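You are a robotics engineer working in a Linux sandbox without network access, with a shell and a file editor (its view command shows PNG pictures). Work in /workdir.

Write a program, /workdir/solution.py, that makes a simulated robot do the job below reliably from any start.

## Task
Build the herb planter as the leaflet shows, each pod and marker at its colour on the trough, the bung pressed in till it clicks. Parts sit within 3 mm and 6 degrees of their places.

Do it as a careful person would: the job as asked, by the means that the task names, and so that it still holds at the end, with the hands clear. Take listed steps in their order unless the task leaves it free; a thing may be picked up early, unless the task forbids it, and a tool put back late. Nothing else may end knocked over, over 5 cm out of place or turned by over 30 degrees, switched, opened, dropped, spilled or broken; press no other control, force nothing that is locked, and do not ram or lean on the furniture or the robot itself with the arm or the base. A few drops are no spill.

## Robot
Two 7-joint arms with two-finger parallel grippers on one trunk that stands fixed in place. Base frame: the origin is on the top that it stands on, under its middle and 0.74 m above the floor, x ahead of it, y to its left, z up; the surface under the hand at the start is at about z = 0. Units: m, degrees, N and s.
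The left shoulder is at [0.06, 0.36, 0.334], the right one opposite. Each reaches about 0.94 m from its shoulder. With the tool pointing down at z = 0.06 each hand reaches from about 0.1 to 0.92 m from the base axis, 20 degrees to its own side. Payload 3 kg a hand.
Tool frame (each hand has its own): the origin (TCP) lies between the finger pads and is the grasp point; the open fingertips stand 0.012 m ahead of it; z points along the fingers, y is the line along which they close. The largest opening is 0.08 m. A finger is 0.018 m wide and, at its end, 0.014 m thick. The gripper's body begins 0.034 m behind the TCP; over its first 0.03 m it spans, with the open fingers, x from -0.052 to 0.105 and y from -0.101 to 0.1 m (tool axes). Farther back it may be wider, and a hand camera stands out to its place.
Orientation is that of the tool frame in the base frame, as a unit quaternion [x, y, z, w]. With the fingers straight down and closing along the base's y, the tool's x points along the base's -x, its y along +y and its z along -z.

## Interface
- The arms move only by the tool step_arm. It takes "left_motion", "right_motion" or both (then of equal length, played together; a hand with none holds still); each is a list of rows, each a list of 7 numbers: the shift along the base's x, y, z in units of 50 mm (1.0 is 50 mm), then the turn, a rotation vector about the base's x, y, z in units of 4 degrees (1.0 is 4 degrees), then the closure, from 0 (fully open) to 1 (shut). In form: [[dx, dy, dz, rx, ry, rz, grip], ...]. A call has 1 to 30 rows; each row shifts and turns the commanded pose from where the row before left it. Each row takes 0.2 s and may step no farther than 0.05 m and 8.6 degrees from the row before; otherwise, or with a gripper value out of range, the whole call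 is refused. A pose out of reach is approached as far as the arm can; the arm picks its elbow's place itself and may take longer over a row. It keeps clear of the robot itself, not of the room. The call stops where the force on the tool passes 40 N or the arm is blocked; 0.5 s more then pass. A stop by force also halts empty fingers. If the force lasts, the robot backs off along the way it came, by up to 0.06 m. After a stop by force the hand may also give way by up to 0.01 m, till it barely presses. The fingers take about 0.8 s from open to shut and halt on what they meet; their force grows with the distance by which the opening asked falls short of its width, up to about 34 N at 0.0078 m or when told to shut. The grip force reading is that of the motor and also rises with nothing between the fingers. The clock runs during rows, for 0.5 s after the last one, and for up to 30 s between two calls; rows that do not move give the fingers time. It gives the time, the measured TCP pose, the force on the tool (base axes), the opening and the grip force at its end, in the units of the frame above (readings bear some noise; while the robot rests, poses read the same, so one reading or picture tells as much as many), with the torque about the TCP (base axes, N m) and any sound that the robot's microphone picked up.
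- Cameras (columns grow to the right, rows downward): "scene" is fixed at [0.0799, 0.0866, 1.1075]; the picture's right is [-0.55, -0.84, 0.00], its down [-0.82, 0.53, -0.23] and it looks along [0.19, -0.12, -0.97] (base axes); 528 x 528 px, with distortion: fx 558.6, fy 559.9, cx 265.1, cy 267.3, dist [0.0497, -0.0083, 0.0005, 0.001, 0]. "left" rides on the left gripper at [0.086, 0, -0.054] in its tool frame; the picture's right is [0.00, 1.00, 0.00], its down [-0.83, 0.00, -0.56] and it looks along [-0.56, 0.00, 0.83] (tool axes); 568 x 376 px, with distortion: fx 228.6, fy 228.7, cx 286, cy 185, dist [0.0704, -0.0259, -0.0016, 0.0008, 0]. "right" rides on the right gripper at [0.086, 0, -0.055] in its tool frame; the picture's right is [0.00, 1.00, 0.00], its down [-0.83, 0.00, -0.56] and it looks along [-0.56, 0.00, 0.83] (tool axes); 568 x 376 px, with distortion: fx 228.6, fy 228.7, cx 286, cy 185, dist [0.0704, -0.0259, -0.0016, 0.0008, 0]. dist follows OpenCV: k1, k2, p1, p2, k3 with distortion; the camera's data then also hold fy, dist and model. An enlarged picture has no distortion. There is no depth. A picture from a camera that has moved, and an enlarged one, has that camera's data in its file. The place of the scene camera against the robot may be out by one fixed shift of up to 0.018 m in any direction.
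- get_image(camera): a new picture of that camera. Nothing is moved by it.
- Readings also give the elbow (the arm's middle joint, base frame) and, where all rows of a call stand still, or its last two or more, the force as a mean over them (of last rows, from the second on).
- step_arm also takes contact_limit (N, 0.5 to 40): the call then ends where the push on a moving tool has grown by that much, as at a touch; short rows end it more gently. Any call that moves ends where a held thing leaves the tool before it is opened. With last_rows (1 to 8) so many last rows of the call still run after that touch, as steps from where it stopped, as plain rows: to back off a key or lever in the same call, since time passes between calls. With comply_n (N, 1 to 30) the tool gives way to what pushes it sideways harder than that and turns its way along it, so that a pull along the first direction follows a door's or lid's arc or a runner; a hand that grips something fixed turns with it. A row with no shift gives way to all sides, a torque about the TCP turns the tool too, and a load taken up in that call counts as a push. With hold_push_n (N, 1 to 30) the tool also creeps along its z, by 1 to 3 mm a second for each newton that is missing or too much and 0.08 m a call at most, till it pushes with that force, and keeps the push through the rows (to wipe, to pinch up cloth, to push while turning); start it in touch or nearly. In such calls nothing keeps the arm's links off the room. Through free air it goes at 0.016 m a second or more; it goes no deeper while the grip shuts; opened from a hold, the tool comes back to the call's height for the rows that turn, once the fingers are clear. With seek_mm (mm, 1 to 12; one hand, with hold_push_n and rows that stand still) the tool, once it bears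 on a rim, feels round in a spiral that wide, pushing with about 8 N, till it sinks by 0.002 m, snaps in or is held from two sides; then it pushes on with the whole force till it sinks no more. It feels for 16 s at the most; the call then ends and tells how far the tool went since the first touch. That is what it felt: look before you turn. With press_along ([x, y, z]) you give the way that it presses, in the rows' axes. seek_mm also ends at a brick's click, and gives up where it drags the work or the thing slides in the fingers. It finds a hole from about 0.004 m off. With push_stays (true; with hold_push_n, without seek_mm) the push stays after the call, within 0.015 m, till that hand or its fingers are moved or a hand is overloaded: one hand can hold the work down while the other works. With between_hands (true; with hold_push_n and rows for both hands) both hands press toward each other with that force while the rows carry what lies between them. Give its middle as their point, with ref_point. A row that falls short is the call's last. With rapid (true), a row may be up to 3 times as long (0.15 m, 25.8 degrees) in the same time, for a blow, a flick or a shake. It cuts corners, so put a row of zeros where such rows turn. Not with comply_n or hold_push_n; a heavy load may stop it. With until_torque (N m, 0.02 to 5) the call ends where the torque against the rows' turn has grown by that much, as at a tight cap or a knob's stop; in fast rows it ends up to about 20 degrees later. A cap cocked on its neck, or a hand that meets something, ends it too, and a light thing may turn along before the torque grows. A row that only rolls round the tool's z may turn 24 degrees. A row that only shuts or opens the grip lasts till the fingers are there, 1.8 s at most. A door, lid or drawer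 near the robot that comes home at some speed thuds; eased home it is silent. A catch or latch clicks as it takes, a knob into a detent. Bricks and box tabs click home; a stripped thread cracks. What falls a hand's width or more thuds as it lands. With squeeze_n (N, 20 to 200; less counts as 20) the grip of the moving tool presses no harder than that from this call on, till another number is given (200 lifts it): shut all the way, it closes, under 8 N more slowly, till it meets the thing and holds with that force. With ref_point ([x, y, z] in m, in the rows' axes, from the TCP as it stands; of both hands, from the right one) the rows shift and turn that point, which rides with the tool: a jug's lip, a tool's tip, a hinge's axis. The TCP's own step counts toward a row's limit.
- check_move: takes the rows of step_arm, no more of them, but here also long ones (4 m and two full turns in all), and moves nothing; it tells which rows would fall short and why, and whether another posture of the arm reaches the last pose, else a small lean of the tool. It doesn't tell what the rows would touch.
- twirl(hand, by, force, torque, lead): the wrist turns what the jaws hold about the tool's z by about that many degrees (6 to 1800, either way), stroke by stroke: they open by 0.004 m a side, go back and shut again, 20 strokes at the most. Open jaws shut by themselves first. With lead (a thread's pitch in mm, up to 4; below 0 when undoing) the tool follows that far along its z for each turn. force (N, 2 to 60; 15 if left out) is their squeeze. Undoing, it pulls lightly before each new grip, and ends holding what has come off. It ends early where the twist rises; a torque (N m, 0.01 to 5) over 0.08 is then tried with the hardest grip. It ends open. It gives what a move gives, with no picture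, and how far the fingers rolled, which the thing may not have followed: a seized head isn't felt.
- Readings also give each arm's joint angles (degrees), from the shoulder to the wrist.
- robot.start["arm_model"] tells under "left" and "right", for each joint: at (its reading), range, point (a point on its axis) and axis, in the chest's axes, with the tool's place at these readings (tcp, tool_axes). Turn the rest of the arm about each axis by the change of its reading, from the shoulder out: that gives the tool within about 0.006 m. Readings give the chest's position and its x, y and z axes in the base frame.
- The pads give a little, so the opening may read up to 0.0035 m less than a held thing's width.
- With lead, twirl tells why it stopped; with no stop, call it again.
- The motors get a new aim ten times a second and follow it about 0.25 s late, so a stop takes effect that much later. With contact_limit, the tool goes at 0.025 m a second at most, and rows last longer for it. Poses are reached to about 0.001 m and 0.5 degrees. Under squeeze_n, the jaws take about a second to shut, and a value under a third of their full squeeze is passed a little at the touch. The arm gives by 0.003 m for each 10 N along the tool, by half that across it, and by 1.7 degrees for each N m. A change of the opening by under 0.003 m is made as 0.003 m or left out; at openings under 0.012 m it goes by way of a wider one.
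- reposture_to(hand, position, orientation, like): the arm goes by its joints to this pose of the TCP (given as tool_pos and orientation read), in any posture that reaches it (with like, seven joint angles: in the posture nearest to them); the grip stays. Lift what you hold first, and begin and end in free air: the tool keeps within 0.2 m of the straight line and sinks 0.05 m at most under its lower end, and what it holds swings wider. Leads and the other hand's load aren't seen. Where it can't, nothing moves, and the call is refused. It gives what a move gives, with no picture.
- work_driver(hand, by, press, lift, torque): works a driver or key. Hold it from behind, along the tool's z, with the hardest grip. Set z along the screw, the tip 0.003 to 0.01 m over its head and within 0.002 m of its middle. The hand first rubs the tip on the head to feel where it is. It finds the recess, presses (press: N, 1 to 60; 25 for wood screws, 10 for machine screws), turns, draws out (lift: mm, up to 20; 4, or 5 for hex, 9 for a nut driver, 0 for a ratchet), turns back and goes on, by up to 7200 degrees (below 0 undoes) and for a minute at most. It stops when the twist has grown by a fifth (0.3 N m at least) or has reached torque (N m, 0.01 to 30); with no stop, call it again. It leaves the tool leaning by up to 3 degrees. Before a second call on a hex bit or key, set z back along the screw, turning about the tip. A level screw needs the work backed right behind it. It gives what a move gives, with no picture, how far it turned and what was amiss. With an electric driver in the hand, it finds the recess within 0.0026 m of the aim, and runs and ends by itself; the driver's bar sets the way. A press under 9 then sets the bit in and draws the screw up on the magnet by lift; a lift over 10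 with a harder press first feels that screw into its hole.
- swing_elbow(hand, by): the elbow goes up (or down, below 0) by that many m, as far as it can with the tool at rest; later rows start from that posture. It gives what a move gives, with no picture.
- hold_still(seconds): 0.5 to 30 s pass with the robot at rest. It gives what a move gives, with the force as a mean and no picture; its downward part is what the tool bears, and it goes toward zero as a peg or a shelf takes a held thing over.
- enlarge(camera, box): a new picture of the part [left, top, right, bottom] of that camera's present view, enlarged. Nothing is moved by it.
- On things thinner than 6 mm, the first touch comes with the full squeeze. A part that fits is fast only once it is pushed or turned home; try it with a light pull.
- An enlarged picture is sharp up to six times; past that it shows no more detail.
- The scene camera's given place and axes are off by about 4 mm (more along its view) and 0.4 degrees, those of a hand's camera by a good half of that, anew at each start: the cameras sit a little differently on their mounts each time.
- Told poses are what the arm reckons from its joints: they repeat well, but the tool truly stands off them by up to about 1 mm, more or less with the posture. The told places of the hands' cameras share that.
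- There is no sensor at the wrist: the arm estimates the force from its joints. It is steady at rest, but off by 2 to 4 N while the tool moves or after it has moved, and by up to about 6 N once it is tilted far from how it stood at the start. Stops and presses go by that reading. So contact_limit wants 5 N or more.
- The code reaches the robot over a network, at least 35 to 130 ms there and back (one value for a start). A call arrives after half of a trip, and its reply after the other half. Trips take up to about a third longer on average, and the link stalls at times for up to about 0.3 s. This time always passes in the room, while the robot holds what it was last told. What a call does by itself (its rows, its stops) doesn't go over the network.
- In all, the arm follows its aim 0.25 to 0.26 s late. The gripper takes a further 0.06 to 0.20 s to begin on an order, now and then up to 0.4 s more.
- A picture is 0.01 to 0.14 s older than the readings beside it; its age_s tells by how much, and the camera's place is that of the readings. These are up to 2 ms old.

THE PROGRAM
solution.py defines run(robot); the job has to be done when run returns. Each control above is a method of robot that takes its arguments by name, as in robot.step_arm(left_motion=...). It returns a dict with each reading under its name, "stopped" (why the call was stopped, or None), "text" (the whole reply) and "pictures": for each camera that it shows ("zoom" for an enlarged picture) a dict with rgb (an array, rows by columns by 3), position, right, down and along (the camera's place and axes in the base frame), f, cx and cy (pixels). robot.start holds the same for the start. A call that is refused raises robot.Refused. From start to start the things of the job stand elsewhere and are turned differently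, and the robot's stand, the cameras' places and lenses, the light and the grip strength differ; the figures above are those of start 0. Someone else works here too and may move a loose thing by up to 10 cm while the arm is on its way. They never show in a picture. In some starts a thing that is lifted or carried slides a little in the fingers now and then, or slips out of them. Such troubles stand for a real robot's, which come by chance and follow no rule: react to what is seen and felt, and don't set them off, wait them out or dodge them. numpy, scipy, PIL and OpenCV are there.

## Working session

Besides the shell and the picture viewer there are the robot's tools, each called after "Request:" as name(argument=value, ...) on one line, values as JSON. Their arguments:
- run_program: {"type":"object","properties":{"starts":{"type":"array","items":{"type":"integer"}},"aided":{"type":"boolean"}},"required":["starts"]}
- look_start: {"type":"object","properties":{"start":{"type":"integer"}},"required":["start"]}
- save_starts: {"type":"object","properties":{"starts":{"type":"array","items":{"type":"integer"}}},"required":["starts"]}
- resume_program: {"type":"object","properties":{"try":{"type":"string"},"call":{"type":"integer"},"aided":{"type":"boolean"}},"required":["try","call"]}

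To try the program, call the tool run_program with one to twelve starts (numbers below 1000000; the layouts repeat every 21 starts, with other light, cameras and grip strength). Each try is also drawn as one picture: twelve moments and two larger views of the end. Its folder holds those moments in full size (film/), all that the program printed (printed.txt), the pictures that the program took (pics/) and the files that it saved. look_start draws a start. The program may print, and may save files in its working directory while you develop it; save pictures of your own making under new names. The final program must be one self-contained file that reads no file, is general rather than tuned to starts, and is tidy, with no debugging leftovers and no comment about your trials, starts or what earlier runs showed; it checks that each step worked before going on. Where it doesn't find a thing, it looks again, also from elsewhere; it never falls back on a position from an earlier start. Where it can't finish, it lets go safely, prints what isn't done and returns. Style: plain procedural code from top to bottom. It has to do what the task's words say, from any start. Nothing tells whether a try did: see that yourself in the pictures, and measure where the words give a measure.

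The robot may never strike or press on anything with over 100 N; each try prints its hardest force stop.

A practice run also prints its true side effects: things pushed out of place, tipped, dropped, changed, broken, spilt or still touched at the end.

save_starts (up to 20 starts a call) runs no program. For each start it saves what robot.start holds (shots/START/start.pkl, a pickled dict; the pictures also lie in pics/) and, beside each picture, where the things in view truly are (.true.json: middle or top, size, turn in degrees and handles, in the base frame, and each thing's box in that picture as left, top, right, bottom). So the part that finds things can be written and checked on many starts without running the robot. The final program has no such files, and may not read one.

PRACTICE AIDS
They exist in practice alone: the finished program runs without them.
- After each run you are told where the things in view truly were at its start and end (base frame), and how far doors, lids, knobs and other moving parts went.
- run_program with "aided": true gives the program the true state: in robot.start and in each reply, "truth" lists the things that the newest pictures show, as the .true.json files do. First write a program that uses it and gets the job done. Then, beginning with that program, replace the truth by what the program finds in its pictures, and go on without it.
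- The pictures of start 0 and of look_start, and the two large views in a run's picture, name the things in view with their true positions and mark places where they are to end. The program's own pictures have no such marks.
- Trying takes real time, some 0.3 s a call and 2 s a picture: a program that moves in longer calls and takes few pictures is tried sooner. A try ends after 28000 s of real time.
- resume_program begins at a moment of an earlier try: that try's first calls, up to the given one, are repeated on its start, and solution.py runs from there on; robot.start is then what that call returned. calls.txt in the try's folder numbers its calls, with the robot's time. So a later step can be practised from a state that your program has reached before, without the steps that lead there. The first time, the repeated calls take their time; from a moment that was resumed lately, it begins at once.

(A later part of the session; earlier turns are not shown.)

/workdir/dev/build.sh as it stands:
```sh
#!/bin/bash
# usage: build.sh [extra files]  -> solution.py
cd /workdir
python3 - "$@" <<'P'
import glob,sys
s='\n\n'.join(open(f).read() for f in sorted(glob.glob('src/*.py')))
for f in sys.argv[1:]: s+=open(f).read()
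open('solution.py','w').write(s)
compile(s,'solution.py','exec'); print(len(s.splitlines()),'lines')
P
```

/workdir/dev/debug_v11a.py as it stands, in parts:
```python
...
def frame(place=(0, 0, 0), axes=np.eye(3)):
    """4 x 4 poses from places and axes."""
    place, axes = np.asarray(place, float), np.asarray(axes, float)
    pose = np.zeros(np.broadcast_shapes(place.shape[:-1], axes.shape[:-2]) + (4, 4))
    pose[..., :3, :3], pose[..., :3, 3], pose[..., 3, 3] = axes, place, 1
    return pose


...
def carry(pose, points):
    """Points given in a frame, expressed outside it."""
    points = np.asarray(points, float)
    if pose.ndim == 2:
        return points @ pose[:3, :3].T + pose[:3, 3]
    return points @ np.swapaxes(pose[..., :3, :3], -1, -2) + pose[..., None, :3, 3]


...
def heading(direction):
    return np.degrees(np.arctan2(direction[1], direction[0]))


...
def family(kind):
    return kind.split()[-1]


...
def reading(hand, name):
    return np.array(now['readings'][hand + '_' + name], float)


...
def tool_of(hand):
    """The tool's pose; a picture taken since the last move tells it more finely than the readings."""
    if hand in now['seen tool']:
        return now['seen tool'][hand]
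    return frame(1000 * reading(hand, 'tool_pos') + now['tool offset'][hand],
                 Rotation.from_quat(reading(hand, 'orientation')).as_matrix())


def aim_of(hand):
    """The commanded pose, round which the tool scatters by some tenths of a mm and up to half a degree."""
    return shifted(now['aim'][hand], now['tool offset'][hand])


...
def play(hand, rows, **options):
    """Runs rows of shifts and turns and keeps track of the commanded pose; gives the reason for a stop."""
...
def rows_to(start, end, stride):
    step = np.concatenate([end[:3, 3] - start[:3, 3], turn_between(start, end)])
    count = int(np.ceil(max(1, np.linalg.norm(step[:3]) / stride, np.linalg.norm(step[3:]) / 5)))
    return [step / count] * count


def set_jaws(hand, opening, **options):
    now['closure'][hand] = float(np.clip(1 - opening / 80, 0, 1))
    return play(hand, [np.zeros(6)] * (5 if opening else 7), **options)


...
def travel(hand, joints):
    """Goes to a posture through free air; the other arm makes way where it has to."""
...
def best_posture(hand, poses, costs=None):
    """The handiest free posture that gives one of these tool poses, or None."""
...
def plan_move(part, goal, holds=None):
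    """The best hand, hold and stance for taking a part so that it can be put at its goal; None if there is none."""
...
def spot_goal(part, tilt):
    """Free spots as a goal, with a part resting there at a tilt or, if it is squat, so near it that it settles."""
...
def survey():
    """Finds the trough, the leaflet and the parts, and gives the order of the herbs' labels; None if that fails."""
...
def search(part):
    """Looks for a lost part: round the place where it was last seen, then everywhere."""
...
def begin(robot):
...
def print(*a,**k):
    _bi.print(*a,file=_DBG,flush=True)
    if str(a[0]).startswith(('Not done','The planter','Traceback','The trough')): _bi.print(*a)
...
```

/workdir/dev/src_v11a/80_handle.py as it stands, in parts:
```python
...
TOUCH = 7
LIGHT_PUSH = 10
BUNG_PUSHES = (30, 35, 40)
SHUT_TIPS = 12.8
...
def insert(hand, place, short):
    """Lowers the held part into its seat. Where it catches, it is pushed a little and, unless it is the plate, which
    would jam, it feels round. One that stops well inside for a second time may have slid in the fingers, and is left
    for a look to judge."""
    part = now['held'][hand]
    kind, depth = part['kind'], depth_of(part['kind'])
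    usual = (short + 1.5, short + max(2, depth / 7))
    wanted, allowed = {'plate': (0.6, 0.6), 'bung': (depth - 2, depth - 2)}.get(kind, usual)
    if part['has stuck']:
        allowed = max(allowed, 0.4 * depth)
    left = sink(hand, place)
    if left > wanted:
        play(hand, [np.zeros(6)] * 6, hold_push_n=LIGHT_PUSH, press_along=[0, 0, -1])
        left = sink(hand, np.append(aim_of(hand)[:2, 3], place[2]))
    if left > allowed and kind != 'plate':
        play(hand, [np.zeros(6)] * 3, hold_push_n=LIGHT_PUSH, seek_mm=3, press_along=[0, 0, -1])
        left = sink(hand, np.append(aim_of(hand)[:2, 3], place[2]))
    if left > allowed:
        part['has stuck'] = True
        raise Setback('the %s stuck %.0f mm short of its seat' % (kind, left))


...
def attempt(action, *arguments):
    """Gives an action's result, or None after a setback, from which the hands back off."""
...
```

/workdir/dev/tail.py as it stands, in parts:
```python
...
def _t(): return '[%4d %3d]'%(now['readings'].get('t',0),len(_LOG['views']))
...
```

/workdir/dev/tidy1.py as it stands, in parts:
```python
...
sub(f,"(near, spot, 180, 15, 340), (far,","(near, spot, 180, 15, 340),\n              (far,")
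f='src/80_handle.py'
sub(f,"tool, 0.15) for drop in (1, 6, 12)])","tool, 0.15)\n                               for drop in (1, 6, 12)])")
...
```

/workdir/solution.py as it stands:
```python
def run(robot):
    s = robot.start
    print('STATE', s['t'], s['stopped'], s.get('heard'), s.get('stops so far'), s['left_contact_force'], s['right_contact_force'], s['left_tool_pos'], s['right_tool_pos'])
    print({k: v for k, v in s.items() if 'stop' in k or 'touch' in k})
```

```bash
cd /workdir && for r in runs/063_start177 runs/063_start179 runs/061_start300 runs/061_start301; do grep -A32 "== bung" $r/debug.txt | sed -n '/sink left/,/== tube/p' | cut -c1-220; echo; done
```

```text
[ 819 128]    sink left 7.3 F [ 0.6 -1.8 -0.1] off [0.53 0.11] at [-121.09  -29.48   71.31] open 26.4
[ 820 128]    push moved [-0.3 -0.3 -1.6] F [-1.3 -4.2  9.5]
[ 822 128]      stopped: stopped in row 6 (right hand): touch 
[ 822 128]    sink left 4.1 F [ 0.  -1.7 -0.3] off [-0.2  0. ] at [-120.8   -29.98   68.11] open 26.4
[ 838 128]      stopped: stopped in row 15 (right hand): touch 
[ 838 128]    sink left 3.8 F [ 0.5 -1.1  1.3] off [-0.24  0.05] at  open 0.0
[ 841 128]      stopped: stopped in row 14 (right hand): touch {'heard': 'snap'}
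[ 841 128]    push moved [ 0.  -0.4 -3.5] F [ 1.3 -1.8  1.3]
[ 843 128] == tube: right cost 18 lean 15 yaw -101 at [ 263.  177.    9.    0. -161.]  (4s)
[ 881 134]    sink left -0.0 F [-0.2 -2.3  3.7] off [ 0.5  -0.14] at [121.08 -29.55  17.97] open 19.1
[ 885 135]    trough 0.74 [-0.36  0.48  0.41 -0.04]
[ 885 135]    confirm 0.64 [-0.32 -0.32 -0.38  0.09  0.14 -0.  ] 
[ 885 135] == float: left cost 14 lean 8 yaw 149 at [328. 178.   9.   0.  14.]  (2s)
[ 898 136]    refit 0.35 (was 0.68) [1.08 0.54 0.81] tilt 0.1 free 0.35/0.3
[ 904 137]    refit 0.44 (was 0.68) [ 0.49 -0.28 -1.59] tilt 0.1 free 0.44/0.3
[ 912 137]    held 12.2 [ 0.18 -0.3  -0.27 -0.18 -0.13  0.12]

[ 756 131]    sink left 7.5 F [-0.8 -0.5 -0.1] off [ 1.04 -0.24] at [-120.71  -28.98   71.45] open 26.7
[ 758 131]    push moved [0. 0. 0.] F [-3.2  3.5 10.5]
[ 759 131]      stopped: stopped in row 5 (left hand): touch 
[ 759 131]    sink left 7.4 F [-0.7 -0.4  0.7] off [-0.1  0. ] at [-120.67  -28.98   71.36] open 26.7
[ 765 131]      stopped: stopped in row 3 (left hand): it sank and bears again, or is held from two sides {'the left tool went since the first touch': [-0.001, 0.0005, -0.0025]}
[ 765 131]    push moved [-1.2  0.5 -2.6] F [ 0.3 -0.9  0.3]
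[ 767 131]      stopped: stopped in row 5 (left hand): touch 
[ 767 131]    sink left 4.8 F [-0.3 -0.7  0.5] off [0.1 0. ] at [-121.22  -29.85   68.76] open 26.7
[ 783 131]      stopped: stopped in row 11 (left hand): touch 
[ 783 131]    sink left 4.6 F [-0.5 -1.4  0.4] off [ 0.95 -0.02] at  open 0.0
[ 786 131]      stopped: stopped in row 16 (left hand): touch {'heard': 'snap'}
[ 786 131]    push moved [ 0.2  0.3 -4.4] F [-0.4 -0.9  1. ]
[ 788 131] == tube: right cost 18 lean 15 yaw -91 at [246. 211.   8.   0. 164.]  (3s)
[ 835 137]    sink left 0.1 F [-0.6 -0.3 -0.1] off [-0.12  0.57] at [120.26 -30.11  18.1 ] open 19.5
[ 838 138]    trough 0.74 [-0.23  0.64  0.25 -0.08]
[ 838 138]    confirm 0.60 [ 0.38  0.17 -0.07  0.03 -0.11  0.  ] 

[1102 156]    sink left 0.2 F [-1.4  1.3  3.7] off [0.1  0.46] at [280.9   41.77  11.89] open 26.2
[1107 156] == bung: right cost 16 lean 7 yaw 165 at [ 344. -454.   10.    0.   -0.]  (1s)
[1121 157]    refit 0.47 (was 0.55) [ 5.44 -0.88  0.27] tilt 0.0 free 0.47/0.8
[1125 158]    refit 0.50 (was 0.55) [ 0.57 -0.32 -1.63] tilt 0.0 free 0.49/0.3
[1136 158]    held 26.6 [ 0.16 -0.02 -0.02 -0.06  0.08  0.09]
[1141 160]    in hand 0.43 bottom [-0.73  1.81  0.65] top [-0.43  1.77  0.69] turn [-0.13 -0.84  0.  ] 
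[1141 160]    trough 0.75 [-0.49 -0.84 -2.4  -0.13]
[1145 162]    in hand 0.50 bottom [ 0.15 -0.02 -0.07] top [ 0.12 -0.04 -0.07] turn [-0.04  0.06 -0.  ] 
[1145 162]    trough 0.53 [ 0.16  0.39 -0.04  0.22]
[1148 162]      stopped: stopped in row 9 (right hand): touch 
[1148 162]    sink left 7.2 F [0.3 0.3 2.6] off [0.32 0.33] at [-121.28  -29.66   71.24] open 26.6
[1150 162]    push moved [0. 0. 0.] F [-1.4 -2.8 11.8]
[1151 162]      stopped: stopped in row 5 (right hand): touch 
[1151 162]    sink left 7.2 F [0.2 0.3 2.8] off [0. 0.] at [-121.28  -29.66   71.24] open 26.6
[1158 162]      stopped: stopped in row 3 (right hand): it sank and bears again, or is held from two sides {'the right tool went since the first touch': [-0.0003, -0.0007, -0.0021]}
[1158 162]    push moved [-0.4 -0.6 -2.1] F [ 1.9 -1.   0. ]
[1160 162]      stopped: stopped in row 4 (right hand): touch 
[1160 162]    sink left 5.1 F [ 0.1 -0.6  0.5] off [0. 0.] at [-120.71  -29.84   69.12] open 26.6
[1184 162]      stopped: stopped in row 11 (left hand): touch 
[1184 162]    sink left 4.0 F [-1.   0.6  1.9] off [-0.01  0.06] at  open 0.0
[1187 162]      stopped: stopped in row 17 (left hand): touch {'heard': 'snap'}
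[1187 162]    push moved [ 0.  -0.3 -4.3] F [-1.2 -0.8  1.9]
[1189 162] == tube: right cost 30 lean 15 yaw -172 at [177. 173.  10.   0. 128.]  (11s)

[ 665 121]    sink left 6.9 F [ 0.4 -0.9  3.7] off [ 0.25 -0.67] at [-120.34  -29.78   70.88] open 26.6
[ 666 121]    push moved [0.1 0.  0. ] F [-1.   0.8  8.7]
[ 668 121]      stopped: stopped in row 4 (left hand): touch 
[ 668 121]    sink left 6.9 F [ 0.2 -0.7  4. ] off [0. 0.] at [-120.34  -29.68   70.88] open 26.6
[ 676 121]      stopped: stopped in row 3 (left hand): it sank and bears again, or is held from two sides {'the left tool went since the first touch': [-0.0012, -0.0007, -0.0027]}
[ 676 121]    push moved [-1.3 -0.6 -2.7] F [-0.8 -1.9  1.7]
[ 678 121]      stopped: stopped in row 5 (left hand): touch 
[ 678 121]    sink left 4.2 F [ 0.6 -1.2  1.4] off [0.1 0. ] at [-119.98  -30.94   68.18] open 26.6
[ 694 121]      stopped: stopped in row 15 (left hand): touch 
[ 694 121]    sink left 4.5 F [ 1.7 -3.1  4.2] off [ 0.31 -0.62] at  open 0.0
[ 698 121]      stopped: stopped in row 17 (left hand): touch {'heard': 'snap'}
[ 698 121]    push moved [ 0.   0.9 -4.8] F [-1.3 -1.5  4.9]
[ 699 121] == tube: right cost 18 lean 15 yaw -111 at [ 268.  210.   10.    0. -156.]  (3s)
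[ 746 127]    sink left 0.3 F [-2.2 -1.  -0.5] off [ 0.31 -0.02] at [120.97 -29.7   18.32] open 19.1
```

```bash
cd /workdir && grep -H -B1 "push moved" runs/0[2-6]*/debug.txt | grep -A1 "row 3" | grep "push moved" | python3 -c "
import sys,re
for l in sys.stdin:
    m=re.search(r'push moved \[(.*?)\] F \[(.*?)\]',l)
    d=[float(v) for v in m.group(1).split()]
    if abs(d[2])>6: print(l.strip()[:150])
"; grep -h "stopped in row" runs/0[2-6]*/debug.txt | sed 's/.*hand): //' | sed 's/[0-9.]\+/N/g' | cut -c1-70 | sort | uniq -c | sort -rn | head -20
```

```text
runs/030_start19/debug.txt:[ 592 118]    push moved [ -0.3  -0.4 -22.4] F [2.  0.2 1.3]
runs/032_start24/debug.txt:[1017 162]    push moved [  1.4  -2.5 -11.1] F [0.1 1.4 1.8]
runs/033_start30/debug.txt:[ 951 146]    push moved [ -3.   -0.3 -54.3] F [0.3 0.4 0.4]
runs/033_start39/debug.txt:[ 580  97]    push moved [  1.8  -1.6 -15. ] F [1.5 1.2 1.1]
runs/034_start46/debug.txt:[ 659 117]    push moved [ -0.8  -0.1 -16. ] F [ 0.3 -1.6 -0.4]
runs/034_start50/debug.txt:[ 689 118]    push moved [  1.    0.1 -16.3] F [ 1.3 -1.3  1.3]
runs/034_start51/debug.txt:[ 638 103]    push moved [ -0.6   0.5 -14.8] F [ 0.1 -0.8 -0.9]
runs/042_start122/debug.txt:[ 549 102]    push moved [  0.3   0.2 -15. ] F [ 0.1 -0.4  1.7]
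runs/057_start139/debug.txt:[ 658 115]    push moved [ -2.2   0.4 -16.2] F [0.6 1.4 2.1]
runs/057_start145/debug.txt:[ 551  99]    push moved [ -0.7   0.5 -15.4] F [-2.8  0.4  2.8]
runs/057_start145/debug.txt:[ 612 108]    push moved [ -0.5  -0.6 -16.9] F [0.  2.3 0.5]
runs/057_start145/debug.txt:[ 918 148]    push moved [  1.   -5.7 -10.7] F [-5.1  3.5  2.6]
runs/057_start146/debug.txt:[ 574 101]    push moved [ -2.9   1.6 -14.9] F [-2.   1.6 -1.1]
runs/060_start153/debug.txt:[ 703 114]    push moved [ -0.7   0.5 -15.2] F [-0.1 -1.1 -1.8]
runs/060_start155/debug.txt:[ 990 157]    push moved [ -3.2  -2.  -54.4] F [-0.5 -0.1 -0.1]
runs/060_start159/debug.txt:[ 676 105]    push moved [ -0.6   1.1 -14.9] F [ 1.1 -0.5  1.5]
runs/060_start172/debug.txt:[ 999 153]    push moved [ -0.4  -0.2 -14.8] F [-0.1  1.3 -0.1]
runs/061_start301/debug.txt:[ 559 103]    push moved [ -1.2   0.5 -16. ] F [ 1.3 -1.9  2.8]
runs/061_start305/debug.txt:[1444 183]    push moved [ -1.5   1.8 -14.7] F [-1.3  0.8  1. ]
   1409 touch 
     87 touch {'heard': 'snap'}
     62 it sank and bears again, or is held from two sides {'the left tool wen
     25 it sank and bears again, or is held from two sides {'the right tool we
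     24 the force on the tool passed its limit at N N (the readings are from a
     21 the held thing left the tool 
      1 the held thing left the tool {'heard': 'thud'}
      1 the arm was blocked {'the left forearm leant on something, up to N N':
```

```bash
cd /workdir && grep -H "passed its limit" runs/0[2-6]*/debug.txt | sed 's/the force on the tool passed its limit at//; s/(the readings are from after the stop)//' | cut -c1-190; grep -B8 -A6 "^\[ 999 153\].*passed" runs/060_start172/debug.txt | cut -c1-200
```

```text
runs/030_start10/debug.txt:[ 686 119]      stopped: stopped in row 2 (left hand):  40 N  
runs/030_start13/debug.txt:[ 703 123]      stopped: stopped in row 2 (left hand):  42 N  
runs/030_start15/debug.txt:[ 881 159]      stopped: stopped in row 3 (left hand):  42 N  {'heard': 'snap'}
runs/030_start19/debug.txt:[ 592 118]      stopped: stopped in row 3 (right hand):  55 N  {'the right tool went since the first touch': [-0.0001, -0.0006, -0.0223]}
runs/030_start2/debug.txt:[ 806 126]      stopped: stopped in row 4 (left hand):  40 N  {'heard': 'snap'}
runs/030_start20/debug.txt:[ 692 127]      stopped: stopped in row 2 (left hand):  40 N  
runs/031_start16/debug.txt:[ 662 115]      stopped: stopped in row 2 (left hand):  76 N  
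runs/031_start19/debug.txt:[ 711 123]      stopped: stopped in row 2 (left hand):  40 N  
runs/031_start2/debug.txt:[ 932 147]      stopped: stopped in row 2 (left hand):  48 N  
runs/031_start7/debug.txt:[ 642 119]      stopped: stopped in row 2 (left hand):  45 N  
runs/032_start22/debug.txt:[ 318  58]      stopped: stopped in row 1 (left hand):  40 N  
runs/032_start30/debug.txt:[ 917 126]      stopped: stopped in row 12 (right hand):  42 N  
runs/032_start30/debug.txt:[1081 149]      stopped: stopped in row 15 (right hand):  42 N  
runs/032_start30/debug.txt:[1229 170]      stopped: stopped in row 15 (right hand):  41 N  
runs/032_start30/debug.txt:[2099 400]      stopped: stopped in row 17 (right hand):  41 N  
runs/033_start30/debug.txt:[ 151  30]      stopped: stopped in row 4 (right hand):  443 N  
runs/033_start30/debug.txt:[ 688 104]      stopped: stopped in row 11 (right hand):  40 N  
runs/034_start46/debug.txt:[1067 168]      stopped: stopped in row 12 (left hand):  40 N  {'heard': 'snap'}
runs/042_start117/debug.txt:[ 874 125]      stopped: stopped in row 11 (left hand):  40 N  {'heard': 'snap'}
runs/042_start120/debug.txt:[ 701 121]      stopped: stopped in row 12 (left hand):  40 N  {'heard': 'snap'}
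runs/057_start144/debug.txt:[ 813 121]      stopped: stopped in row 9 (left hand):  40 N  {'heard': 'snap'}
runs/060_start155/debug.txt:[ 940 147]      stopped: stopped in row 13 (right hand):  40 N  {'heard': 'snap'}
runs/060_start164/debug.txt:[ 931 139]      stopped: stopped in row 12 (right hand):  40 N  {'heard': 'snap'}
runs/060_start172/debug.txt:[ 999 153]      stopped: stopped in row 3 (right hand):  40 N  {'the right tool went since the first touch': [-0.0007, -0.0002, -0.0149]}
[ 986 151]    trough 0.68 [1.91 1.   0.8  0.16]
[ 990 153]    in hand 0.60 bottom [ 0.13 -0.   -0.1 ] top [ 0.14  0.01 -0.1 ] turn [ 0.01 -0.01  0.01] 
[ 990 153]    trough 0.56 [ 0.06 -0.19 -0.2  -0.14]
[ 993 153]      stopped: stopped in row 9 (right hand): touch 
[ 993 153]    sink left 15.7 F [ 0.7 -0.2  0. ] off [0.11 0.31] at [-66.41 -39.    71.72] open 33.6
[ 995 153]    push moved [-0.1  0.  -0.2] F [-0.5 -2.6  6.7]
[ 997 153]      stopped: stopped in row 4 (right hand): touch 
[ 997 153]    sink left 15.5 F [ 0.8  0.4 -0.3] off [ 0.  -0.1] at [-66.23 -39.09  71.52] open 33.6
[ 999 153]      stopped: stopped in row 3 (right hand): the force on the tool passed its limit at 40 N (the readings are from after the stop) {'the right tool went since the first touch': [-0.0007, -0
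[ 999 153]    push moved [ -0.4  -0.2 -14.8] F [-0.1  1.3 -0.1]
[1001 153]      stopped: stopped in row 5 (right hand): touch 
[1001 153]    sink left 0.7 F [-0.1  1.2  0.2] off [0.2 0.2] at [-66.27 -39.19  56.72] open 33.6
[1004 154]    trough 0.55 [ 0.21 -0.29  0.44  0.1 ]
[1004 154]    confirm 0.70 [-0.24  0.68 -0.08  0.39 -0.14  0.  ] 
[1004 154] == purple marker: right cost 19 lean 0 yaw -180 at [310. 210.  11.   0. -90.]  (1s)
```

```bash
cd /workdir && cat > dev/exp_seek.py <<'E'


def run(robot):
    begin(robot)
    travel('right', REST)
    survey()
    hand='right'
    set_jaws(hand,0,squeeze_n=20)
    T=now['trough']
    yaw=heading(T[:3,0])
    for lean in (0,30):
        for opts in ({'hold_push_n':10},{'hold_push_n':7},{'hold_push_n':5},{'hold_push_n':10,'contact_limit':20}):
            axes=rot(2,yaw)@rot(1,lean)@DOWN
            spot=carry(now['mat'],[-0,-185,0.])
            top=frame(spot+[0,0,130],axes)
            j=best_posture(hand,[top]+[frame(top[:3,3],rot(2,a)@axes) for a in (90,180,270)])
            travel(hand,j)
            a=aim_of(hand)
            play(hand,rows_to(a,frame(spot+[0,0,58],a[:3,:3]),10)+[np.zeros(6)])
            t=now['readings']['t']; f0=reading(hand,'contact_force')
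            try:
                s=play(hand,[np.zeros(6)]*3,seek_mm=1,press_along=[0,0,-1],**opts)
            except robot.Refused as e:
                s='REFUSED %s'%e
            print(lean,opts,'seek dt %.1f'%(now['readings']['t']-t),'z %.1f'%tool_of(hand)[2,3],f0,reading(hand,'contact_force'),str(s)[:130])
            a=aim_of(hand)
            play(hand,rows_to(a,frame(spot+[0,0,58],a[:3,:3]),10)+[np.zeros(6)])
            t=now['readings']['t']
            try:
                s=play(hand,[np.zeros(6)]*20,press_along=[0,0,-1],**opts)
            except robot.Refused as e:
                s='REFUSED %s'%e
            print(lean,opts,'hold dt %.1f'%(now['readings']['t']-t),'z %.1f'%tool_of(hand)[2,3],reading(hand,'contact_force'),str(s)[:130])
            a=aim_of(hand)
            play(hand,rows_to(a,frame(spot+[0,0,130],a[:3,:3]),10)+[np.zeros(6)])
E
dev/build.sh dev/exp_seek.py
```

```text
2460 lines
```

Request:
run_program(starts=[177])

```text
start 177: the program ran to its end; ended at 319 s after 86 calls; force stops 0; side effects: none; picture: runs/070_start177/film.png
truly, at the start (base frame, m): herb planter trough middle [0.362, -0.175, 0.041], turned -89.0 degrees; pot plate middle [0.248, -0.177, 0.018], turned -89.0 degrees; pot basket middle [0.181, -0.42, 0.022], turned -41.0 degrees; seedling dome middle [0.284, -0.525, 0.037], turned -95.0 degrees; basil pod middle [0.341, 0.05, 0.042], turned -89.0 degrees; basil marker middle [0.305, 0.114, 0.034], turned -89.0 degrees; pot basket middle [0.351, -0.409, 0.038], turned -129.0 degrees; seedling dome middle [0.366, -0.547, 0.037], turned -8.0 degrees; thyme pod middle [0.469, 0.028, 0.042], turned 80.0 degrees; thyme marker middle [0.36, 0.115, 0.034], turned -89.0 degrees; pot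 basket middle [0.456, -0.409, 0.038], turned -89.0 degrees; seedling dome middle [0.515, -0.523, 0.037], turned 16.0 degrees; chives pod middle [0.17, -0.035, 0.016], turned -92.0 degrees; chives marker middle [0.25, 0.114, 0.034], turned -89.0 degrees; gauge tube middle [0.265, 0.179, 0.052], turned -89.0 degrees; level float middle [0.33, 0.18, 0.06], turned -89.0 degrees
truly, at the end (base frame, m): herb planter trough middle [0.362, -0.175, 0.041], turned -89.0 degrees; pot plate middle [0.248, -0.177, 0.018], turned -89.0 degrees; pot basket middle [0.181, -0.42, 0.022], turned -41.0 degrees; seedling dome middle [0.284, -0.525, 0.037], turned -95.0 degrees; basil pod middle [0.341, 0.05, 0.042], turned -89.0 degrees; basil marker middle [0.305, 0.114, 0.034], turned -89.0 degrees; pot basket middle [0.351, -0.409, 0.038], turned -129.0 degrees; seedling dome middle [0.366, -0.547, 0.037], turned -8.0 degrees; thyme pod middle [0.469, 0.028, 0.042], turned 80.0 degrees; thyme marker middle [0.36, 0.115, 0.034], turned -89.0 degrees; pot basket middle [0.456, -0.409, 0.038], turned -89.0 degrees; seedling dome middle [0.515, -0.523, 0.037], turned 16.0 degrees; chives pod middle [0.17, -0.035, 0.016], turned -92.0 degrees; chives marker middle [0.25, 0.114, 0.034], turned -89.0 degrees; gauge tube middle [0.265, 0.179, 0.052], turned -89.0 degrees; level float middle [0.33, 0.18, 0.06], turned -89.0 degrees
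0 {'hold_push_n': 10} seek dt 12.5 z 32.6 [ 0.4 -1.4  0.1] [-0.2 -0.6 -1.4] None
0 {'hold_push_n': 10} hold dt 2.3 z 33.1 [-0.2 -1.  -0.6] None
0 {'hold_push_n': 7} seek dt 12.5 z 32.9 [ 0.8 -2.4  0.3] [ 0.1 -1.8  1.1] None
0 {'hold_push_n': 7} hold dt 3.3 z 33.5 [-0.6 -2.1 -0.8] None
0 {'hold_push_n': 5} seek dt 12.6 z 32.6 [ 0.3 -1.3 -1.3] [-0.1 -0.8 -0.2] None
0 {'hold_push_n': 5} hold dt 3.8 z 33.2 [-0.4 -0.8  0. ] None
0 {'hold_push_n': 10, 'contact_limit': 20} seek dt 12.5 z 32.5 [-0.5 -1.5  0.5] [-0.5 -1.2 -0.6] None
0 {'hold_push_n': 10, 'contact_limit': 20} hold dt 2.3 z 33.2 [ 1.2  0.  -0.5] None
30 {'hold_push_n': 10} seek dt 21.6 z 15.1 [ 0.3 -0.1  0.5] [2.5 3.4 8.6] None
30 {'hold_push_n': 10} hold dt 4.6 z 16.8 [ 0.  -0.6  1.6] None
30 {'hold_push_n': 7} seek dt 22.2 z 15.1 [0.5 0.6 1.1] [ 4.6 -3.  11.7] None
30 {'hold_push_n': 7} hold dt 4.5 z 34.9 [1.9 0.4 0.2] None
30 {'hold_push_n': 5} seek dt 24.4 z 14.8 [ 0.7 -0.7  2.5] [-1.8  0.8  5.6] None
30 {'hold_push_n': 5} hold dt 4.6 z 39.7 [0.3 0.7 0. ] None
30 {'hold_push_n': 10, 'contact_limit': 20} seek dt 21.6 z 15.1 [ 0.9 -1.6  0.9] [ 0.  -0.7  2.2] stopped in row 3 (right hand): the force on the tool changed by as much as was asked; the commanded pose now lies on the row's lin
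30 {'hold_push_n': 10, 'contact_limit': 20} hold dt 4.5 z 19.9 [ 0.7 -0.3  1.4] None
```

```bash
cd /workdir && python3 - <<'E'
import glob,re
from collections import Counter
tot=Counter(); sl=Counter()
for f in sorted(glob.glob('runs/0[4-6]*/debug.txt')):
    kind=None; seen=False
    for l in open(f):
        m=re.search(r'== (.*?): (\w+) cost (\d+) lean (\d+)',l)
        if m: kind=m.group(1).split()[-1]; lean=int(m.group(4)); tot[kind]+=1; seen=False
        if 'SLID' in l:
            if not seen: sl[kind]+=1
            seen=True
            if kind=='basket': print(f[5:18],'lean',lean,l.strip()[:130])
print(tot,sl)
E
grep -A14 "== basket" runs/063_start177/debug.txt | tail -48 | cut -c1-170
```

```text
042_start114/ lean 14 [ 485  51]    in hand 0.61 bottom [ 0.39  0.02 -0.4 ] top [ 0.46 -0.   -0.11] turn [-0.01  0.31  0.03] SLID
057_start141/ lean 15 [ 429  67]    in hand 0.30 bottom [-0.13  0.18  6.63] top [2.09 0.24 6.09] turn [ 0.06 -2.38 -0.03] SLID
061_start300/ lean 53 [ 427  52]    in hand 0.30 bottom [-6.3   1.47  6.57] top [-6.51  0.98  6.3 ] turn [ 0.22 -0.35  0.48] SLID
061_start309/ lean 53 [ 452  66]    in hand 0.21 bottom [2.11 0.8  1.77] top [2.69 1.   2.76] turn [-0.24  1.19 -0.1 ] SLID
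063_start177/ lean 44 [ 264  40]    in hand 0.22 bottom [ 3.37  3.47 -1.09] top [-0.65 -0.21  4.73] turn [ 0.91 -7.32 -4.  ] SLID
Counter({'basket': 181, 'pod': 154, 'marker': 152, 'dome': 148, 'post': 85, 'bung': 61, 'plate': 53, 'tube': 51, 'float': 43, 'bar': 42}) Counter({'post': 6, 'marker': 6, 'basket': 5, 'plate': 3, 'dome': 2, 'bung': 2, 'tube': 1})
[ 151  29]    in hand 0.57 bottom [ 0.08 -0.01 -0.08] top [-0.02 -0.04 -0.08] turn [-0.03  0.1  -0.  ] 
[ 151  29]    trough 0.80 [-0.03  0.14 -0.11  0.01]
[ 159  29]      stopped: stopped in row 28 (right hand): touch 
[ 159  29]    sink left 0.8 F [ 0.9 -1.2  1. ] off [ 0.3  -0.17] at [-65.86   8.36  35.76] open 49.8
[ 162  30]    trough 0.84 [0.03 0.   0.34 0.01]
[ 162  30]    confirm 0.52 [-0.69  0.18  0.24  0.12  0.21 -0.  ] 
[ 162  30] == basket: right cost 12 lean 8 yaw 179 at [ 351. -410.   10.    0.   74.]  (2s)
[ 169  31]    refit 0.51 (was 0.53) [ 1.29  0.58 -0.07] tilt 0.0 free 0.51/0.8
[ 174  32]    refit 0.53 (was 0.53) [-0.21  0.11 -0.15] tilt 0.1 free 0.53/0.7
[ 182  32]    held 50.8 [ 0.05 -0.05  0.08 -0.04  0.12  0.06]
[ 184  34]    in hand 0.53 bottom [0.72 0.58 0.18] top [0.81 0.48 0.19] turn [-0.11 -0.1  -0.01] 
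[ 184  34]    trough 0.70 [ 0.05 -0.14 -0.17  0.03]
[ 188  36]    in hand 0.50 bottom [ 0.09 -0.06 -0.14] top [ 0.1   0.07 -0.13] turn [ 0.13 -0.01  0.02] 
[ 188  36]    trough 0.81 [-0.12  0.2  -0.24 -0.01]
[ 195  36]      stopped: stopped in row 28 (right hand): touch 
[ 195  36]    sink left 0.5 F [ 0.1 -1.6  1.1] off [0.22 0.2 ] at [-0.26  8.2  35.49] open 50.8
[ 198  37]    trough 0.77 [ 0.03  0.01  0.11 -0.  ]
[ 198  37]    confirm 0.51 [ 0.09 -0.3  -0.04 -0.04 -0.09  0.  ] 
[ 198  37] == basket: right cost 66 lean 44 yaw -164 at [ 207. -418.   17.   79.  -83.] STAGE (24s)
[ 237  38]    refit 0.42 (was 0.50) [ 0.89  0.69 -0.04] tilt 78.3 free 0.42/78.3
[ 242  39]    refit 0.43 (was 0.50) [ 0.31  0.06 -0.  ] tilt 78.2 free 0.43/78.1
[ 251  39]    held 40.9 [ 0.13  0.05 -0.51  0.07  0.11 -0.15]
[ 251  39]    margins [(-6, [-185.0, 0.0, 275.0])] own 8
[ 253  39]    reposture False [ 66.  19. -66. 157. -21. 100. -71.] [ 45.  67. -78. 154.  13.  73. -29.]
[ 255  39]    reposture False [ 66.  19. -66. 157. -21. 100. -71.] [ 54.  40. -72. 156.  -5.  86. -48.]
[ 256  39]    reposture False [ 66.  19. -66. 157. -21. 100. -71.] [ 59.  29. -69. 156. -14.  93. -58.]
[ 257  39]    reposture False [ 66.  19. -66. 157. -21. 100. -71.] [ 60.  21. -66. 157. -18.  97. -63.]
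[ 259  39]    glide [ 178.4  -476.88  212.63]
[ 264  40]    in hand 0.22 bottom [ 3.37  3.47 -1.09] top [-0.65 -0.21  4.73] turn [ 0.91 -7.32 -4.  ] SLID
Setback: the basket has turned in the fingers.
[ 267  41]    in hand 0.51 bottom [ 0.02  0.05 -0.03] top [-0.01  0.03  0.01] turn [ 0.   -0.05 -0.02] 
[ 273  42]    in hand 0.48 bottom [-0.47 -0.05  0.39] top [-0.42 -0.25  0.31] turn [ 0.15  0.1  -0.15] 
[ 276  42]    sink left -1.2 F [-0.5  0.9  0.1] off [-0.3   0.07] at [234.78  59.56  47.55] open 40.9
[ 280  42] == basket: right cost 23 lean 43 yaw -90 at [ 425. -408.   28.   80.    0.]  (1s)
[ 287  43]    refit 0.53 (was 0.50) [-6.93  0.28  0.34] tilt 80.4 free 0.53/80.4
[ 292  44]    refit 0.55 (was 0.50) [-0.03  0.41  0.39] tilt 80.8 free 0.55/80.6
[ 300  44]    held 49.8 [-0.    0.08 -0.24  0.11 -0.    0.37]
[ 307  46]    in hand 0.46 bottom [1.15 0.58 0.77] top [0.97 0.53 0.63] turn [-0.07  0.24  0.01] 
[ 307  46]    trough 0.68 [ 0.28 -0.88 -0.41  0.01]
[ 310  48]    in hand 0.43 bottom [-0.29  0.01  0.36] top [-0.32 -0.02  0.33] turn [-0.02  0.04 -0.02] 
[ 310  48]    trough 0.68 [-0.3   0.24 -0.    0.01]
[ 317  48]      stopped: stopped in row 27 (right hand): touch 
[ 317  48]    sink left 2.8 F [ 1.4 -0.9  1.8] off [-0.13  0.41] at [65.58  7.86 37.83] open 49.8
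[ 319  48]    push moved [0.  0.5 0. ] F [-0.3  0.3 16.8]
[ 320  48]      stopped: stopped in row 2 (right hand): touch 
[ 320  48]    sink left 2.8 F [ 1.2 -1.   1.5] off [-0.1  0.2] at [64.88  7.77 37.83] open 49.8
[ 323  49]    trough 0.72 [ 0.07 -0.09  0.    0.04]
[ 323  49]    confirm 0.56 [-0.02 -0.38  0.43 -1.11 -0.1   0.  ] 
```

```bash
cd /workdir && python3 - <<'E'
import re
p='src/80_handle.py'; s=open(p).read()
a="""        play(hand, [np.zeros(6)] * 3, hold_push_n=LIGHT_PUSH, seek_mm=3, press_along=[0, 0, -1])
"""
b="""        play(hand, [np.zeros(6)] * 3, hold_push_n=LIGHT_PUSH, seek_mm=3, press_along=[0, 0, -1], contact_limit=JAM)
"""
assert a in s
s=s.replace(a,b).replace("LIGHT_PUSH = 10\n","LIGHT_PUSH, JAM = 10, 25\n")
open(p,'w').write(s)
E
cat > dev/knock.py <<'E'

# ======== practice only: takes a seated part off behind the program's back, to exercise the look-over
_work0=work_through
_KN={}
def work_through(steps):
    r=_work0(steps)
    rng=np.random.default_rng(int(1e4*abs(np.sum(now['robot'].start['left_joint angles']))+1e6*abs(now['robot'].start['right_tool_pos'][0])))
    stage,fam=[(18,'dome'),(19,'marker'),(18,'marker'),(7,'pod'),(19,'dome'),(19,'marker')][rng.integers(6)]
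    if r and len(steps)==stage and not _KN:
        _KN['done']=1
        parts=[p for p in now['parts'] if family(p['kind'])==fam]
        for k in rng.permutation(3):
            part=parts[k]; saved=dict(part); part['seat']=None
            plan=plan_move(part,spot_goal(part,90 if fam=='marker' else 0))
            if plan:
                attempt(move_part,plan)
                print(_t(),'INJECTED MOVE',stage,part['kind'],None if part['pose'] is None else part['pose'][:3,3])
                part.update(saved); break
            part.update(saved)
        else: print('INJECTED nothing',stage,fam)
    return r
E
dev/build.sh dev/tail.py dev/knock.py; cat dev/sum.sh; cat dev/ends.py
```

```text
2538 lines
#!/bin/bash
# anomalies of runs
for d in "$@"; do f=$d/debug.txt; [ -f $f ] || f=$d/printed.txt; echo "--- $d"; grep -E "Setback|SLID|examine|STAGE|NO PLAN|search|found|regain|set down|glide|reposture|push moved|OFF|limit|left the tool|thud|Error|out of reach|LOST|Not done" $f | grep -v "push moved .* 30\.\|F .* 29\.\|F .* 30\." | cut -c1-${W:-170}; done
import sys,glob,cv2
sys.path.insert(0,'/workdir/dev')
from show import grid
k=int(sys.argv[1]); ims=[]
for d in sys.argv[2:]:
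    f=sorted(glob.glob(d+'/pics/*_zoom.png'),key=lambda f:int(f.split('/')[-1].split('_')[0]))[-k]
    im=cv2.imread(f)[::-1,::-1].copy(); cv2.putText(im,d[5:],(5,20),0,.7,(0,255,255),2); ims.append(im)
grid(ims,3)
```

Request:
run_program(starts=[310,311,312,313,314,315])

```text
start 310: the program ran to its end; ended at 1126 s after 585 calls; force stops 0; side effects: none; picture: runs/071_start310/film.png
truly, at the start (base frame, m): herb planter trough middle [0.349, -0.144, 0.041], turned -94.0 degrees; pot plate middle [0.235, -0.137, 0.018], turned -94.0 degrees; pot basket middle [0.258, -0.358, 0.038], turned -78.0 degrees; seedling dome middle [0.21, -0.521, 0.037], turned -3.0 degrees; basil pod middle [0.346, 0.081, 0.042], turned -94.0 degrees; basil marker middle [0.315, 0.149, 0.034], turned -94.0 degrees; pot basket middle [0.333, -0.379, 0.038], turned -94.0 degrees; seedling dome middle [0.327, -0.474, 0.037], turned -94.0 degrees; thyme pod middle [0.464, 0.084, 0.042], turned 93.0 degrees; thyme marker middle [0.37, 0.145, 0.034], turned -94.0 degrees; pot basket middle [0.455, -0.405, 0.038], turned 170.0 degrees; seedling dome middle [0.441, -0.557, 0.033], turned -14.0 degrees; chives pod middle [0.219, 0.097, 0.042], turned 29.0 degrees; chives marker middle [0.26, 0.152, 0.034], turned -94.0 degrees; gauge tube middle [0.279, 0.216, 0.052], turned -94.0 degrees; level float middle [0.344, 0.212, 0.06], turned -94.0 degrees
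truly, at the end (base frame, m): herb planter trough middle [0.349, -0.144, 0.041], turned -94.0 degrees; pot plate middle [0.357, -0.145, 0.074], turned -94.0 degrees; pot basket middle [0.353, -0.211, 0.063], turned -21.0 degrees; seedling dome middle [0.354, -0.21, 0.108], turned 80.0 degrees; basil pod middle [0.36, -0.079, 0.071], turned -126.0 degrees; basil marker middle [0.314, -0.076, 0.079], turned -94.0 degrees; pot basket middle [0.357, -0.145, 0.063], turned -100.0 degrees; seedling dome middle [0.357, -0.144, 0.108], turned -29.0 degrees; thyme pod middle [0.357, -0.144, 0.071], turned 38.0 degrees; thyme marker middle [0.31, -0.142, 0.079], turned -93.0 degrees; pot basket middle [0.361, -0.078, 0.063], turned -149.0 degrees; seedling dome middle [0.361, -0.078, 0.108], turned 45.0 degrees; chives pod middle [0.353, -0.21, 0.071], turned 46.0 degrees; chives marker middle [0.306, -0.208, 0.079], turned -94.0 degrees; gauge tube middle [0.312, -0.263, 0.06], turned 127.0 degrees; level float middle [0.312, -0.263, 0.068], turned 150.0 degrees
The planter is built.

start 311: the program ran to its end; ended at 1091 s after 558 calls; force stops 0; side effects: none; picture: runs/071_start311/film.png
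truly, at the start (base frame, m): herb planter trough middle [0.358, -0.148, 0.041], turned -91.0 degrees; pot plate middle [0.244, -0.146, 0.018], turned -91.0 degrees; pot basket middle [0.259, -0.381, 0.038], turned -91.0 degrees; seedling dome middle [0.256, -0.51, 0.037], turned 43.0 degrees; basil pod middle [0.389, 0.048, 0.042], turned -10.0 degrees; basil marker middle [0.311, 0.143, 0.034], turned -91.0 degrees; pot basket middle [0.351, -0.383, 0.038], turned -91.0 degrees; seedling dome middle [0.349, -0.478, 0.037], turned -91.0 degrees; thyme pod middle [0.453, 0.069, 0.042], turned 147.0 degrees; thyme marker middle [0.366, 0.141, 0.034], turned -91.0 degrees; pot basket middle [0.443, -0.385, 0.038], turned -91.0 degrees; seedling dome middle [0.512, -0.472, 0.035], turned -25.0 degrees; chives pod middle [0.27, 0.079, 0.042], turned -91.0 degrees; chives marker middle [0.256, 0.144, 0.034], turned -91.0 degrees; gauge tube middle [0.272, 0.209, 0.052], turned -91.0 degrees; level float middle [0.337, 0.207, 0.06], turned -91.0 degrees
truly, at the end (base frame, m): herb planter trough middle [0.357, -0.148, 0.041], turned -91.0 degrees; pot plate middle [0.366, -0.148, 0.074], turned -91.0 degrees; pot basket middle [0.364, -0.214, 0.063], turned -26.0 degrees; seedling dome middle [0.365, -0.214, 0.108], turned -92.0 degrees; basil pod middle [0.367, -0.083, 0.071], turned -20.0 degrees; basil marker middle [0.32, -0.082, 0.079], turned -91.0 degrees; pot basket middle [0.366, -0.148, 0.063], turned -38.0 degrees; seedling dome middle [0.366, -0.148, 0.108], turned -18.0 degrees; thyme pod middle [0.365, -0.147, 0.071], turned 94.0 degrees; thyme marker middle [0.318, -0.148, 0.079], turned -91.0 degrees; pot basket middle [0.367, -0.082, 0.063],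 turned -66.0 degrees; seedling dome middle [0.367, -0.082, 0.108], turned 5.0 degrees; chives pod middle [0.364, -0.214, 0.071], turned -159.0 degrees; chives marker middle [0.317, -0.213, 0.079], turned -91.0 degrees; gauge tube middle [0.325, -0.269, 0.06], turned 102.0 degrees; level float middle [0.325, -0.269, 0.068], turned 152.0 degrees
The planter is built.

start 312: the program ran to its end; ended at 1166 s after 556 calls; force stops 0; side effects: none; picture: runs/071_start312/film.png
truly, at the start (base frame, m): herb planter trough middle [0.288, -0.087, 0.041], turned -88.0 degrees; pot plate middle [0.174, -0.09, 0.018], turned -88.0 degrees; pot basket middle [0.196, -0.314, 0.038], turned -35.0 degrees; seedling dome middle [0.169, -0.438, 0.037], turned 62.0 degrees; basil pod middle [0.264, 0.137, 0.042], turned -88.0 degrees; basil marker middle [0.227, 0.201, 0.034], turned -88.0 degrees; pot basket middle [0.294, -0.322, 0.038], turned -88.0 degrees; seedling dome middle [0.313, -0.445, 0.037], turned -91.0 degrees; thyme pod middle [0.421, 0.184, 0.042], turned -63.0 degrees; thyme marker middle [0.282, 0.203, 0.034], turned -88.0 degrees; pot basket middle [0.386, -0.319, 0.038], turned -88.0 degrees; seedling dome middle [0.401, -0.462, 0.037], turned -7.0 degrees; chives pod middle [0.189, 0.135, 0.042], turned -88.0 degrees; chives marker middle [0.172, 0.2, 0.034], turned -88.0 degrees; gauge tube middle [0.185, 0.265, 0.052], turned -88.0 degrees; level float middle [0.25, 0.267, 0.06], turned -88.0 degrees
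truly, at the end (base frame, m): herb planter trough middle [0.284, -0.086, 0.041], turned -87.0 degrees; pot plate middle [0.292, -0.086, 0.074], turned -87.0 degrees; pot basket middle [0.295, -0.152, 0.063], turned 10.0 degrees; seedling dome middle [0.295, -0.152, 0.108], turned 70.0 degrees; basil pod middle [0.288, -0.02, 0.071], turned -97.0 degrees; basil marker middle [0.243, -0.022, 0.079], turned -87.0 degrees; pot basket middle [0.292, -0.086, 0.063], turned -113.0 degrees; seedling dome middle [0.293, -0.086, 0.108], turned -43.0 degrees; thyme pod middle [0.292, -0.085, 0.071], turned -104.0 degrees; thyme marker middle [0.245, -0.088, 0.079], turned -87.0 degrees; pot basket middle [0.289, -0.02, 0.063], turned -66.0 degrees; seedling dome middle [0.289, -0.02, 0.108], turned 46.0 degrees; chives pod middle [0.295, -0.152, 0.071], turned -60.0 degrees; chives marker middle [0.248, -0.154, 0.079], turned 93.0 degrees; gauge tube middle [0.26, -0.208, 0.06], turned -73.0 degrees; level float middle [0.26, -0.209, 0.068], turned 120.0 degrees
The planter is built.

start 313: the program ran to its end; ended at 1079 s after 560 calls; force stops 1, the hardest at 70 N; side effects: none; picture: runs/071_start313/film.png
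truly, at the start (base frame, m): herb planter trough middle [0.357, -0.135, 0.041], turned -88.0 degrees; pot plate middle [0.217, -0.12, 0.018], turned -67.0 degrees; pot basket middle [0.225, -0.384, 0.038], turned -89.0 degrees; basil pod middle [0.331, 0.089, 0.042], turned -88.0 degrees; basil marker middle [0.294, 0.153, 0.034], turned -88.0 degrees; pot basket middle [0.364, -0.37, 0.038], turned -88.0 degrees; seedling dome middle [0.353, -0.538, 0.034], turned -14.0 degrees; thyme pod middle [0.441, 0.081, 0.042], turned 154.0 degrees; thyme marker middle [0.349, 0.155, 0.034], turned -88.0 degrees; pot basket middle [0.436, -0.343, 0.038], turned 3.0 degrees; seedling dome middle [0.459, -0.462, 0.037], turned -88.0 degrees; chives pod middle [0.217, 0.027, 0.042], turned -2.0 degrees; chives marker middle [0.239, 0.151, 0.034], turned -88.0 degrees; gauge tube middle [0.252, 0.216, 0.052], turned -88.0 degrees; level float middle [0.317, 0.219, 0.06], turned -88.0 degrees; lamp post middle [0.419, 0.157, 0.095], turned -88.0 degrees
truly, at the end (base frame, m): herb planter trough middle [0.357, -0.135, 0.041], turned -88.0 degrees; pot plate middle [0.364, -0.136, 0.074], turned -88.0 degrees; pot basket middle [0.366, -0.201, 0.063], turned -4.0 degrees; seedling dome middle [0.367, -0.201, 0.108], turned -119.0 degrees; basil pod middle [0.362, -0.069, 0.071], turned -148.0 degrees; basil marker middle [0.316, -0.07, 0.079], turned -88.0 degrees; pot basket middle [0.364, -0.136, 0.063], turned -19.0 degrees; seedling dome middle [0.365, -0.135, 0.108], turned -27.0 degrees; thyme pod middle [0.364, -0.136, 0.071], turned 138.0 degrees; thyme marker middle [0.318, -0.137, 0.079], turned -89.0 degrees; pot basket middle [0.362, -0.069, 0.063], turned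 11.0 degrees; seedling dome middle [0.362, -0.069, 0.108], turned -28.0 degrees; chives pod middle [0.367, -0.2, 0.071], turned -17.0 degrees; chives marker middle [0.32, -0.202, 0.079], turned -88.0 degrees; gauge tube middle [0.331, -0.257, 0.06], turned 39.0 degrees; level float middle [0.331, -0.257, 0.068], turned -109.0 degrees
The planter is built.

start 314: the program ran to its end; ended at 957 s after 523 calls; force stops 0; side effects: none; picture: runs/071_start314/film.png
truly, at the start (base frame, m): herb planter trough middle [0.36, -0.114, 0.041], turned -91.0 degrees; pot plate middle [0.203, -0.105, 0.017], turned -46.0 degrees; pot basket middle [0.228, -0.336, 0.038], turned 164.0 degrees; seedling dome middle [0.254, -0.516, 0.034], turned -22.0 degrees; basil pod middle [0.344, 0.111, 0.042], turned -91.0 degrees; basil marker middle [0.31, 0.176, 0.034], turned -91.0 degrees; pot basket middle [0.37, -0.333, 0.038], turned 37.0 degrees; seedling dome middle [0.36, -0.424, 0.037], turned 91.0 degrees; thyme pod middle [0.457, 0.092, 0.042], turned 156.0 degrees; thyme marker middle [0.365, 0.176, 0.034], turned -91.0 degrees; pot basket middle [0.474, -0.364, 0.038], turned -87.0 degrees; seedling dome middle [0.458, -0.481, 0.037], turned 25.0 degrees; chives pod middle [0.245, 0.051, 0.042], turned -158.0 degrees; chives marker middle [0.255, 0.177, 0.034], turned -91.0 degrees; gauge tube middle [0.27, 0.242, 0.052], turned -91.0 degrees; level float middle [0.335, 0.241, 0.06], turned -91.0 degrees
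truly, at the end (base frame, m): herb planter trough middle [0.36, -0.115, 0.041], turned -90.0 degrees; pot plate middle [0.369, -0.115, 0.074], turned -90.0 degrees; pot basket middle [0.368, -0.181, 0.063], turned -131.0 degrees; seedling dome middle [0.369, -0.18, 0.108], turned 113.0 degrees; basil pod middle [0.369, -0.049, 0.071], turned -93.0 degrees; basil marker middle [0.322, -0.048, 0.079], turned -90.0 degrees; pot basket middle [0.369, -0.114, 0.063], turned 122.0 degrees; seedling dome middle [0.369, -0.114, 0.108], turned 162.0 degrees; thyme pod middle [0.368, -0.115, 0.071], turned 118.0 degrees; thyme marker middle [0.321, -0.114, 0.079], turned -90.0 degrees; pot basket middle [0.369, -0.049, 0.063], turned -43.0 degrees; seedling dome middle [0.369, -0.048, 0.108], turned 48.0 degrees; chives pod middle [0.368, -0.18, 0.071], turned -149.0 degrees; chives marker middle [0.321, -0.18, 0.079], turned -91.0 degrees; gauge tube middle [0.329, -0.235, 0.06], turned 105.0 degrees; level float middle [0.329, -0.236, 0.068], turned -88.0 degrees
The planter is built.

start 315: the program ran to its end; ended at 1080 s after 582 calls; force stops 0; side effects: none; picture: runs/071_start315/film.png
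truly, at the start (base frame, m): herb planter trough middle [0.348, -0.083, 0.041], turned -87.0 degrees; pot plate middle [0.204, -0.101, 0.018], turned 79.0 degrees; pot basket middle [0.291, -0.34, 0.038], turned -77.0 degrees; seedling dome middle [0.258, -0.475, 0.037], turned 178.0 degrees; basil pod middle [0.319, 0.141, 0.042], turned -87.0 degrees; basil marker middle [0.28, 0.204, 0.034], turned -87.0 degrees; pot basket middle [0.221, -0.335, 0.038], turned 93.0 degrees; seedling dome middle [0.358, -0.452, 0.037], turned -9.0 degrees; thyme pod middle [0.46, 0.18, 0.042], turned -155.0 degrees; thyme marker middle [0.335, 0.207, 0.034], turned -87.0 degrees; pot basket middle [0.37, -0.299, 0.038], turned 141.0 degrees; seedling dome middle [0.489, -0.418, 0.037], turned -102.0 degrees; chives pod middle [0.254, 0.062, 0.042], turned -102.0 degrees; chives marker middle [0.225, 0.201, 0.034], turned -87.0 degrees; gauge tube middle [0.237, 0.267, 0.052], turned -87.0 degrees; level float middle [0.302, 0.27, 0.06], turned -87.0 degrees
truly, at the end (base frame, m): herb planter trough middle [0.347, -0.082, 0.041], turned -87.0 degrees; pot plate middle [0.355, -0.082, 0.074], turned 93.0 degrees; pot basket middle [0.355, -0.082, 0.063], turned -32.0 degrees; seedling dome middle [0.358, -0.147, 0.108], turned 100.0 degrees; basil pod middle [0.352, -0.016, 0.071], turned -90.0 degrees; basil marker middle [0.305, -0.019, 0.079], turned -87.0 degrees; pot basket middle [0.358, -0.148, 0.063], turned 141.0 degrees; seedling dome middle [0.355, -0.082, 0.108], turned 34.0 degrees; thyme pod middle [0.355, -0.081, 0.071], turned 146.0 degrees; thyme marker middle [0.308, -0.084, 0.079], turned -87.0 degrees; pot basket middle [0.352, -0.016, 0.063], turned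 -127.0 degrees; seedling dome middle [0.352, -0.016, 0.108], turned -65.0 degrees; chives pod middle [0.358, -0.147, 0.071], turned -144.0 degrees; chives marker middle [0.311, -0.15, 0.079], turned -87.0 degrees; gauge tube middle [0.323, -0.204, 0.06], turned -37.0 degrees; level float middle [0.324, -0.204, 0.068], turned -94.0 degrees
The planter is built.
```

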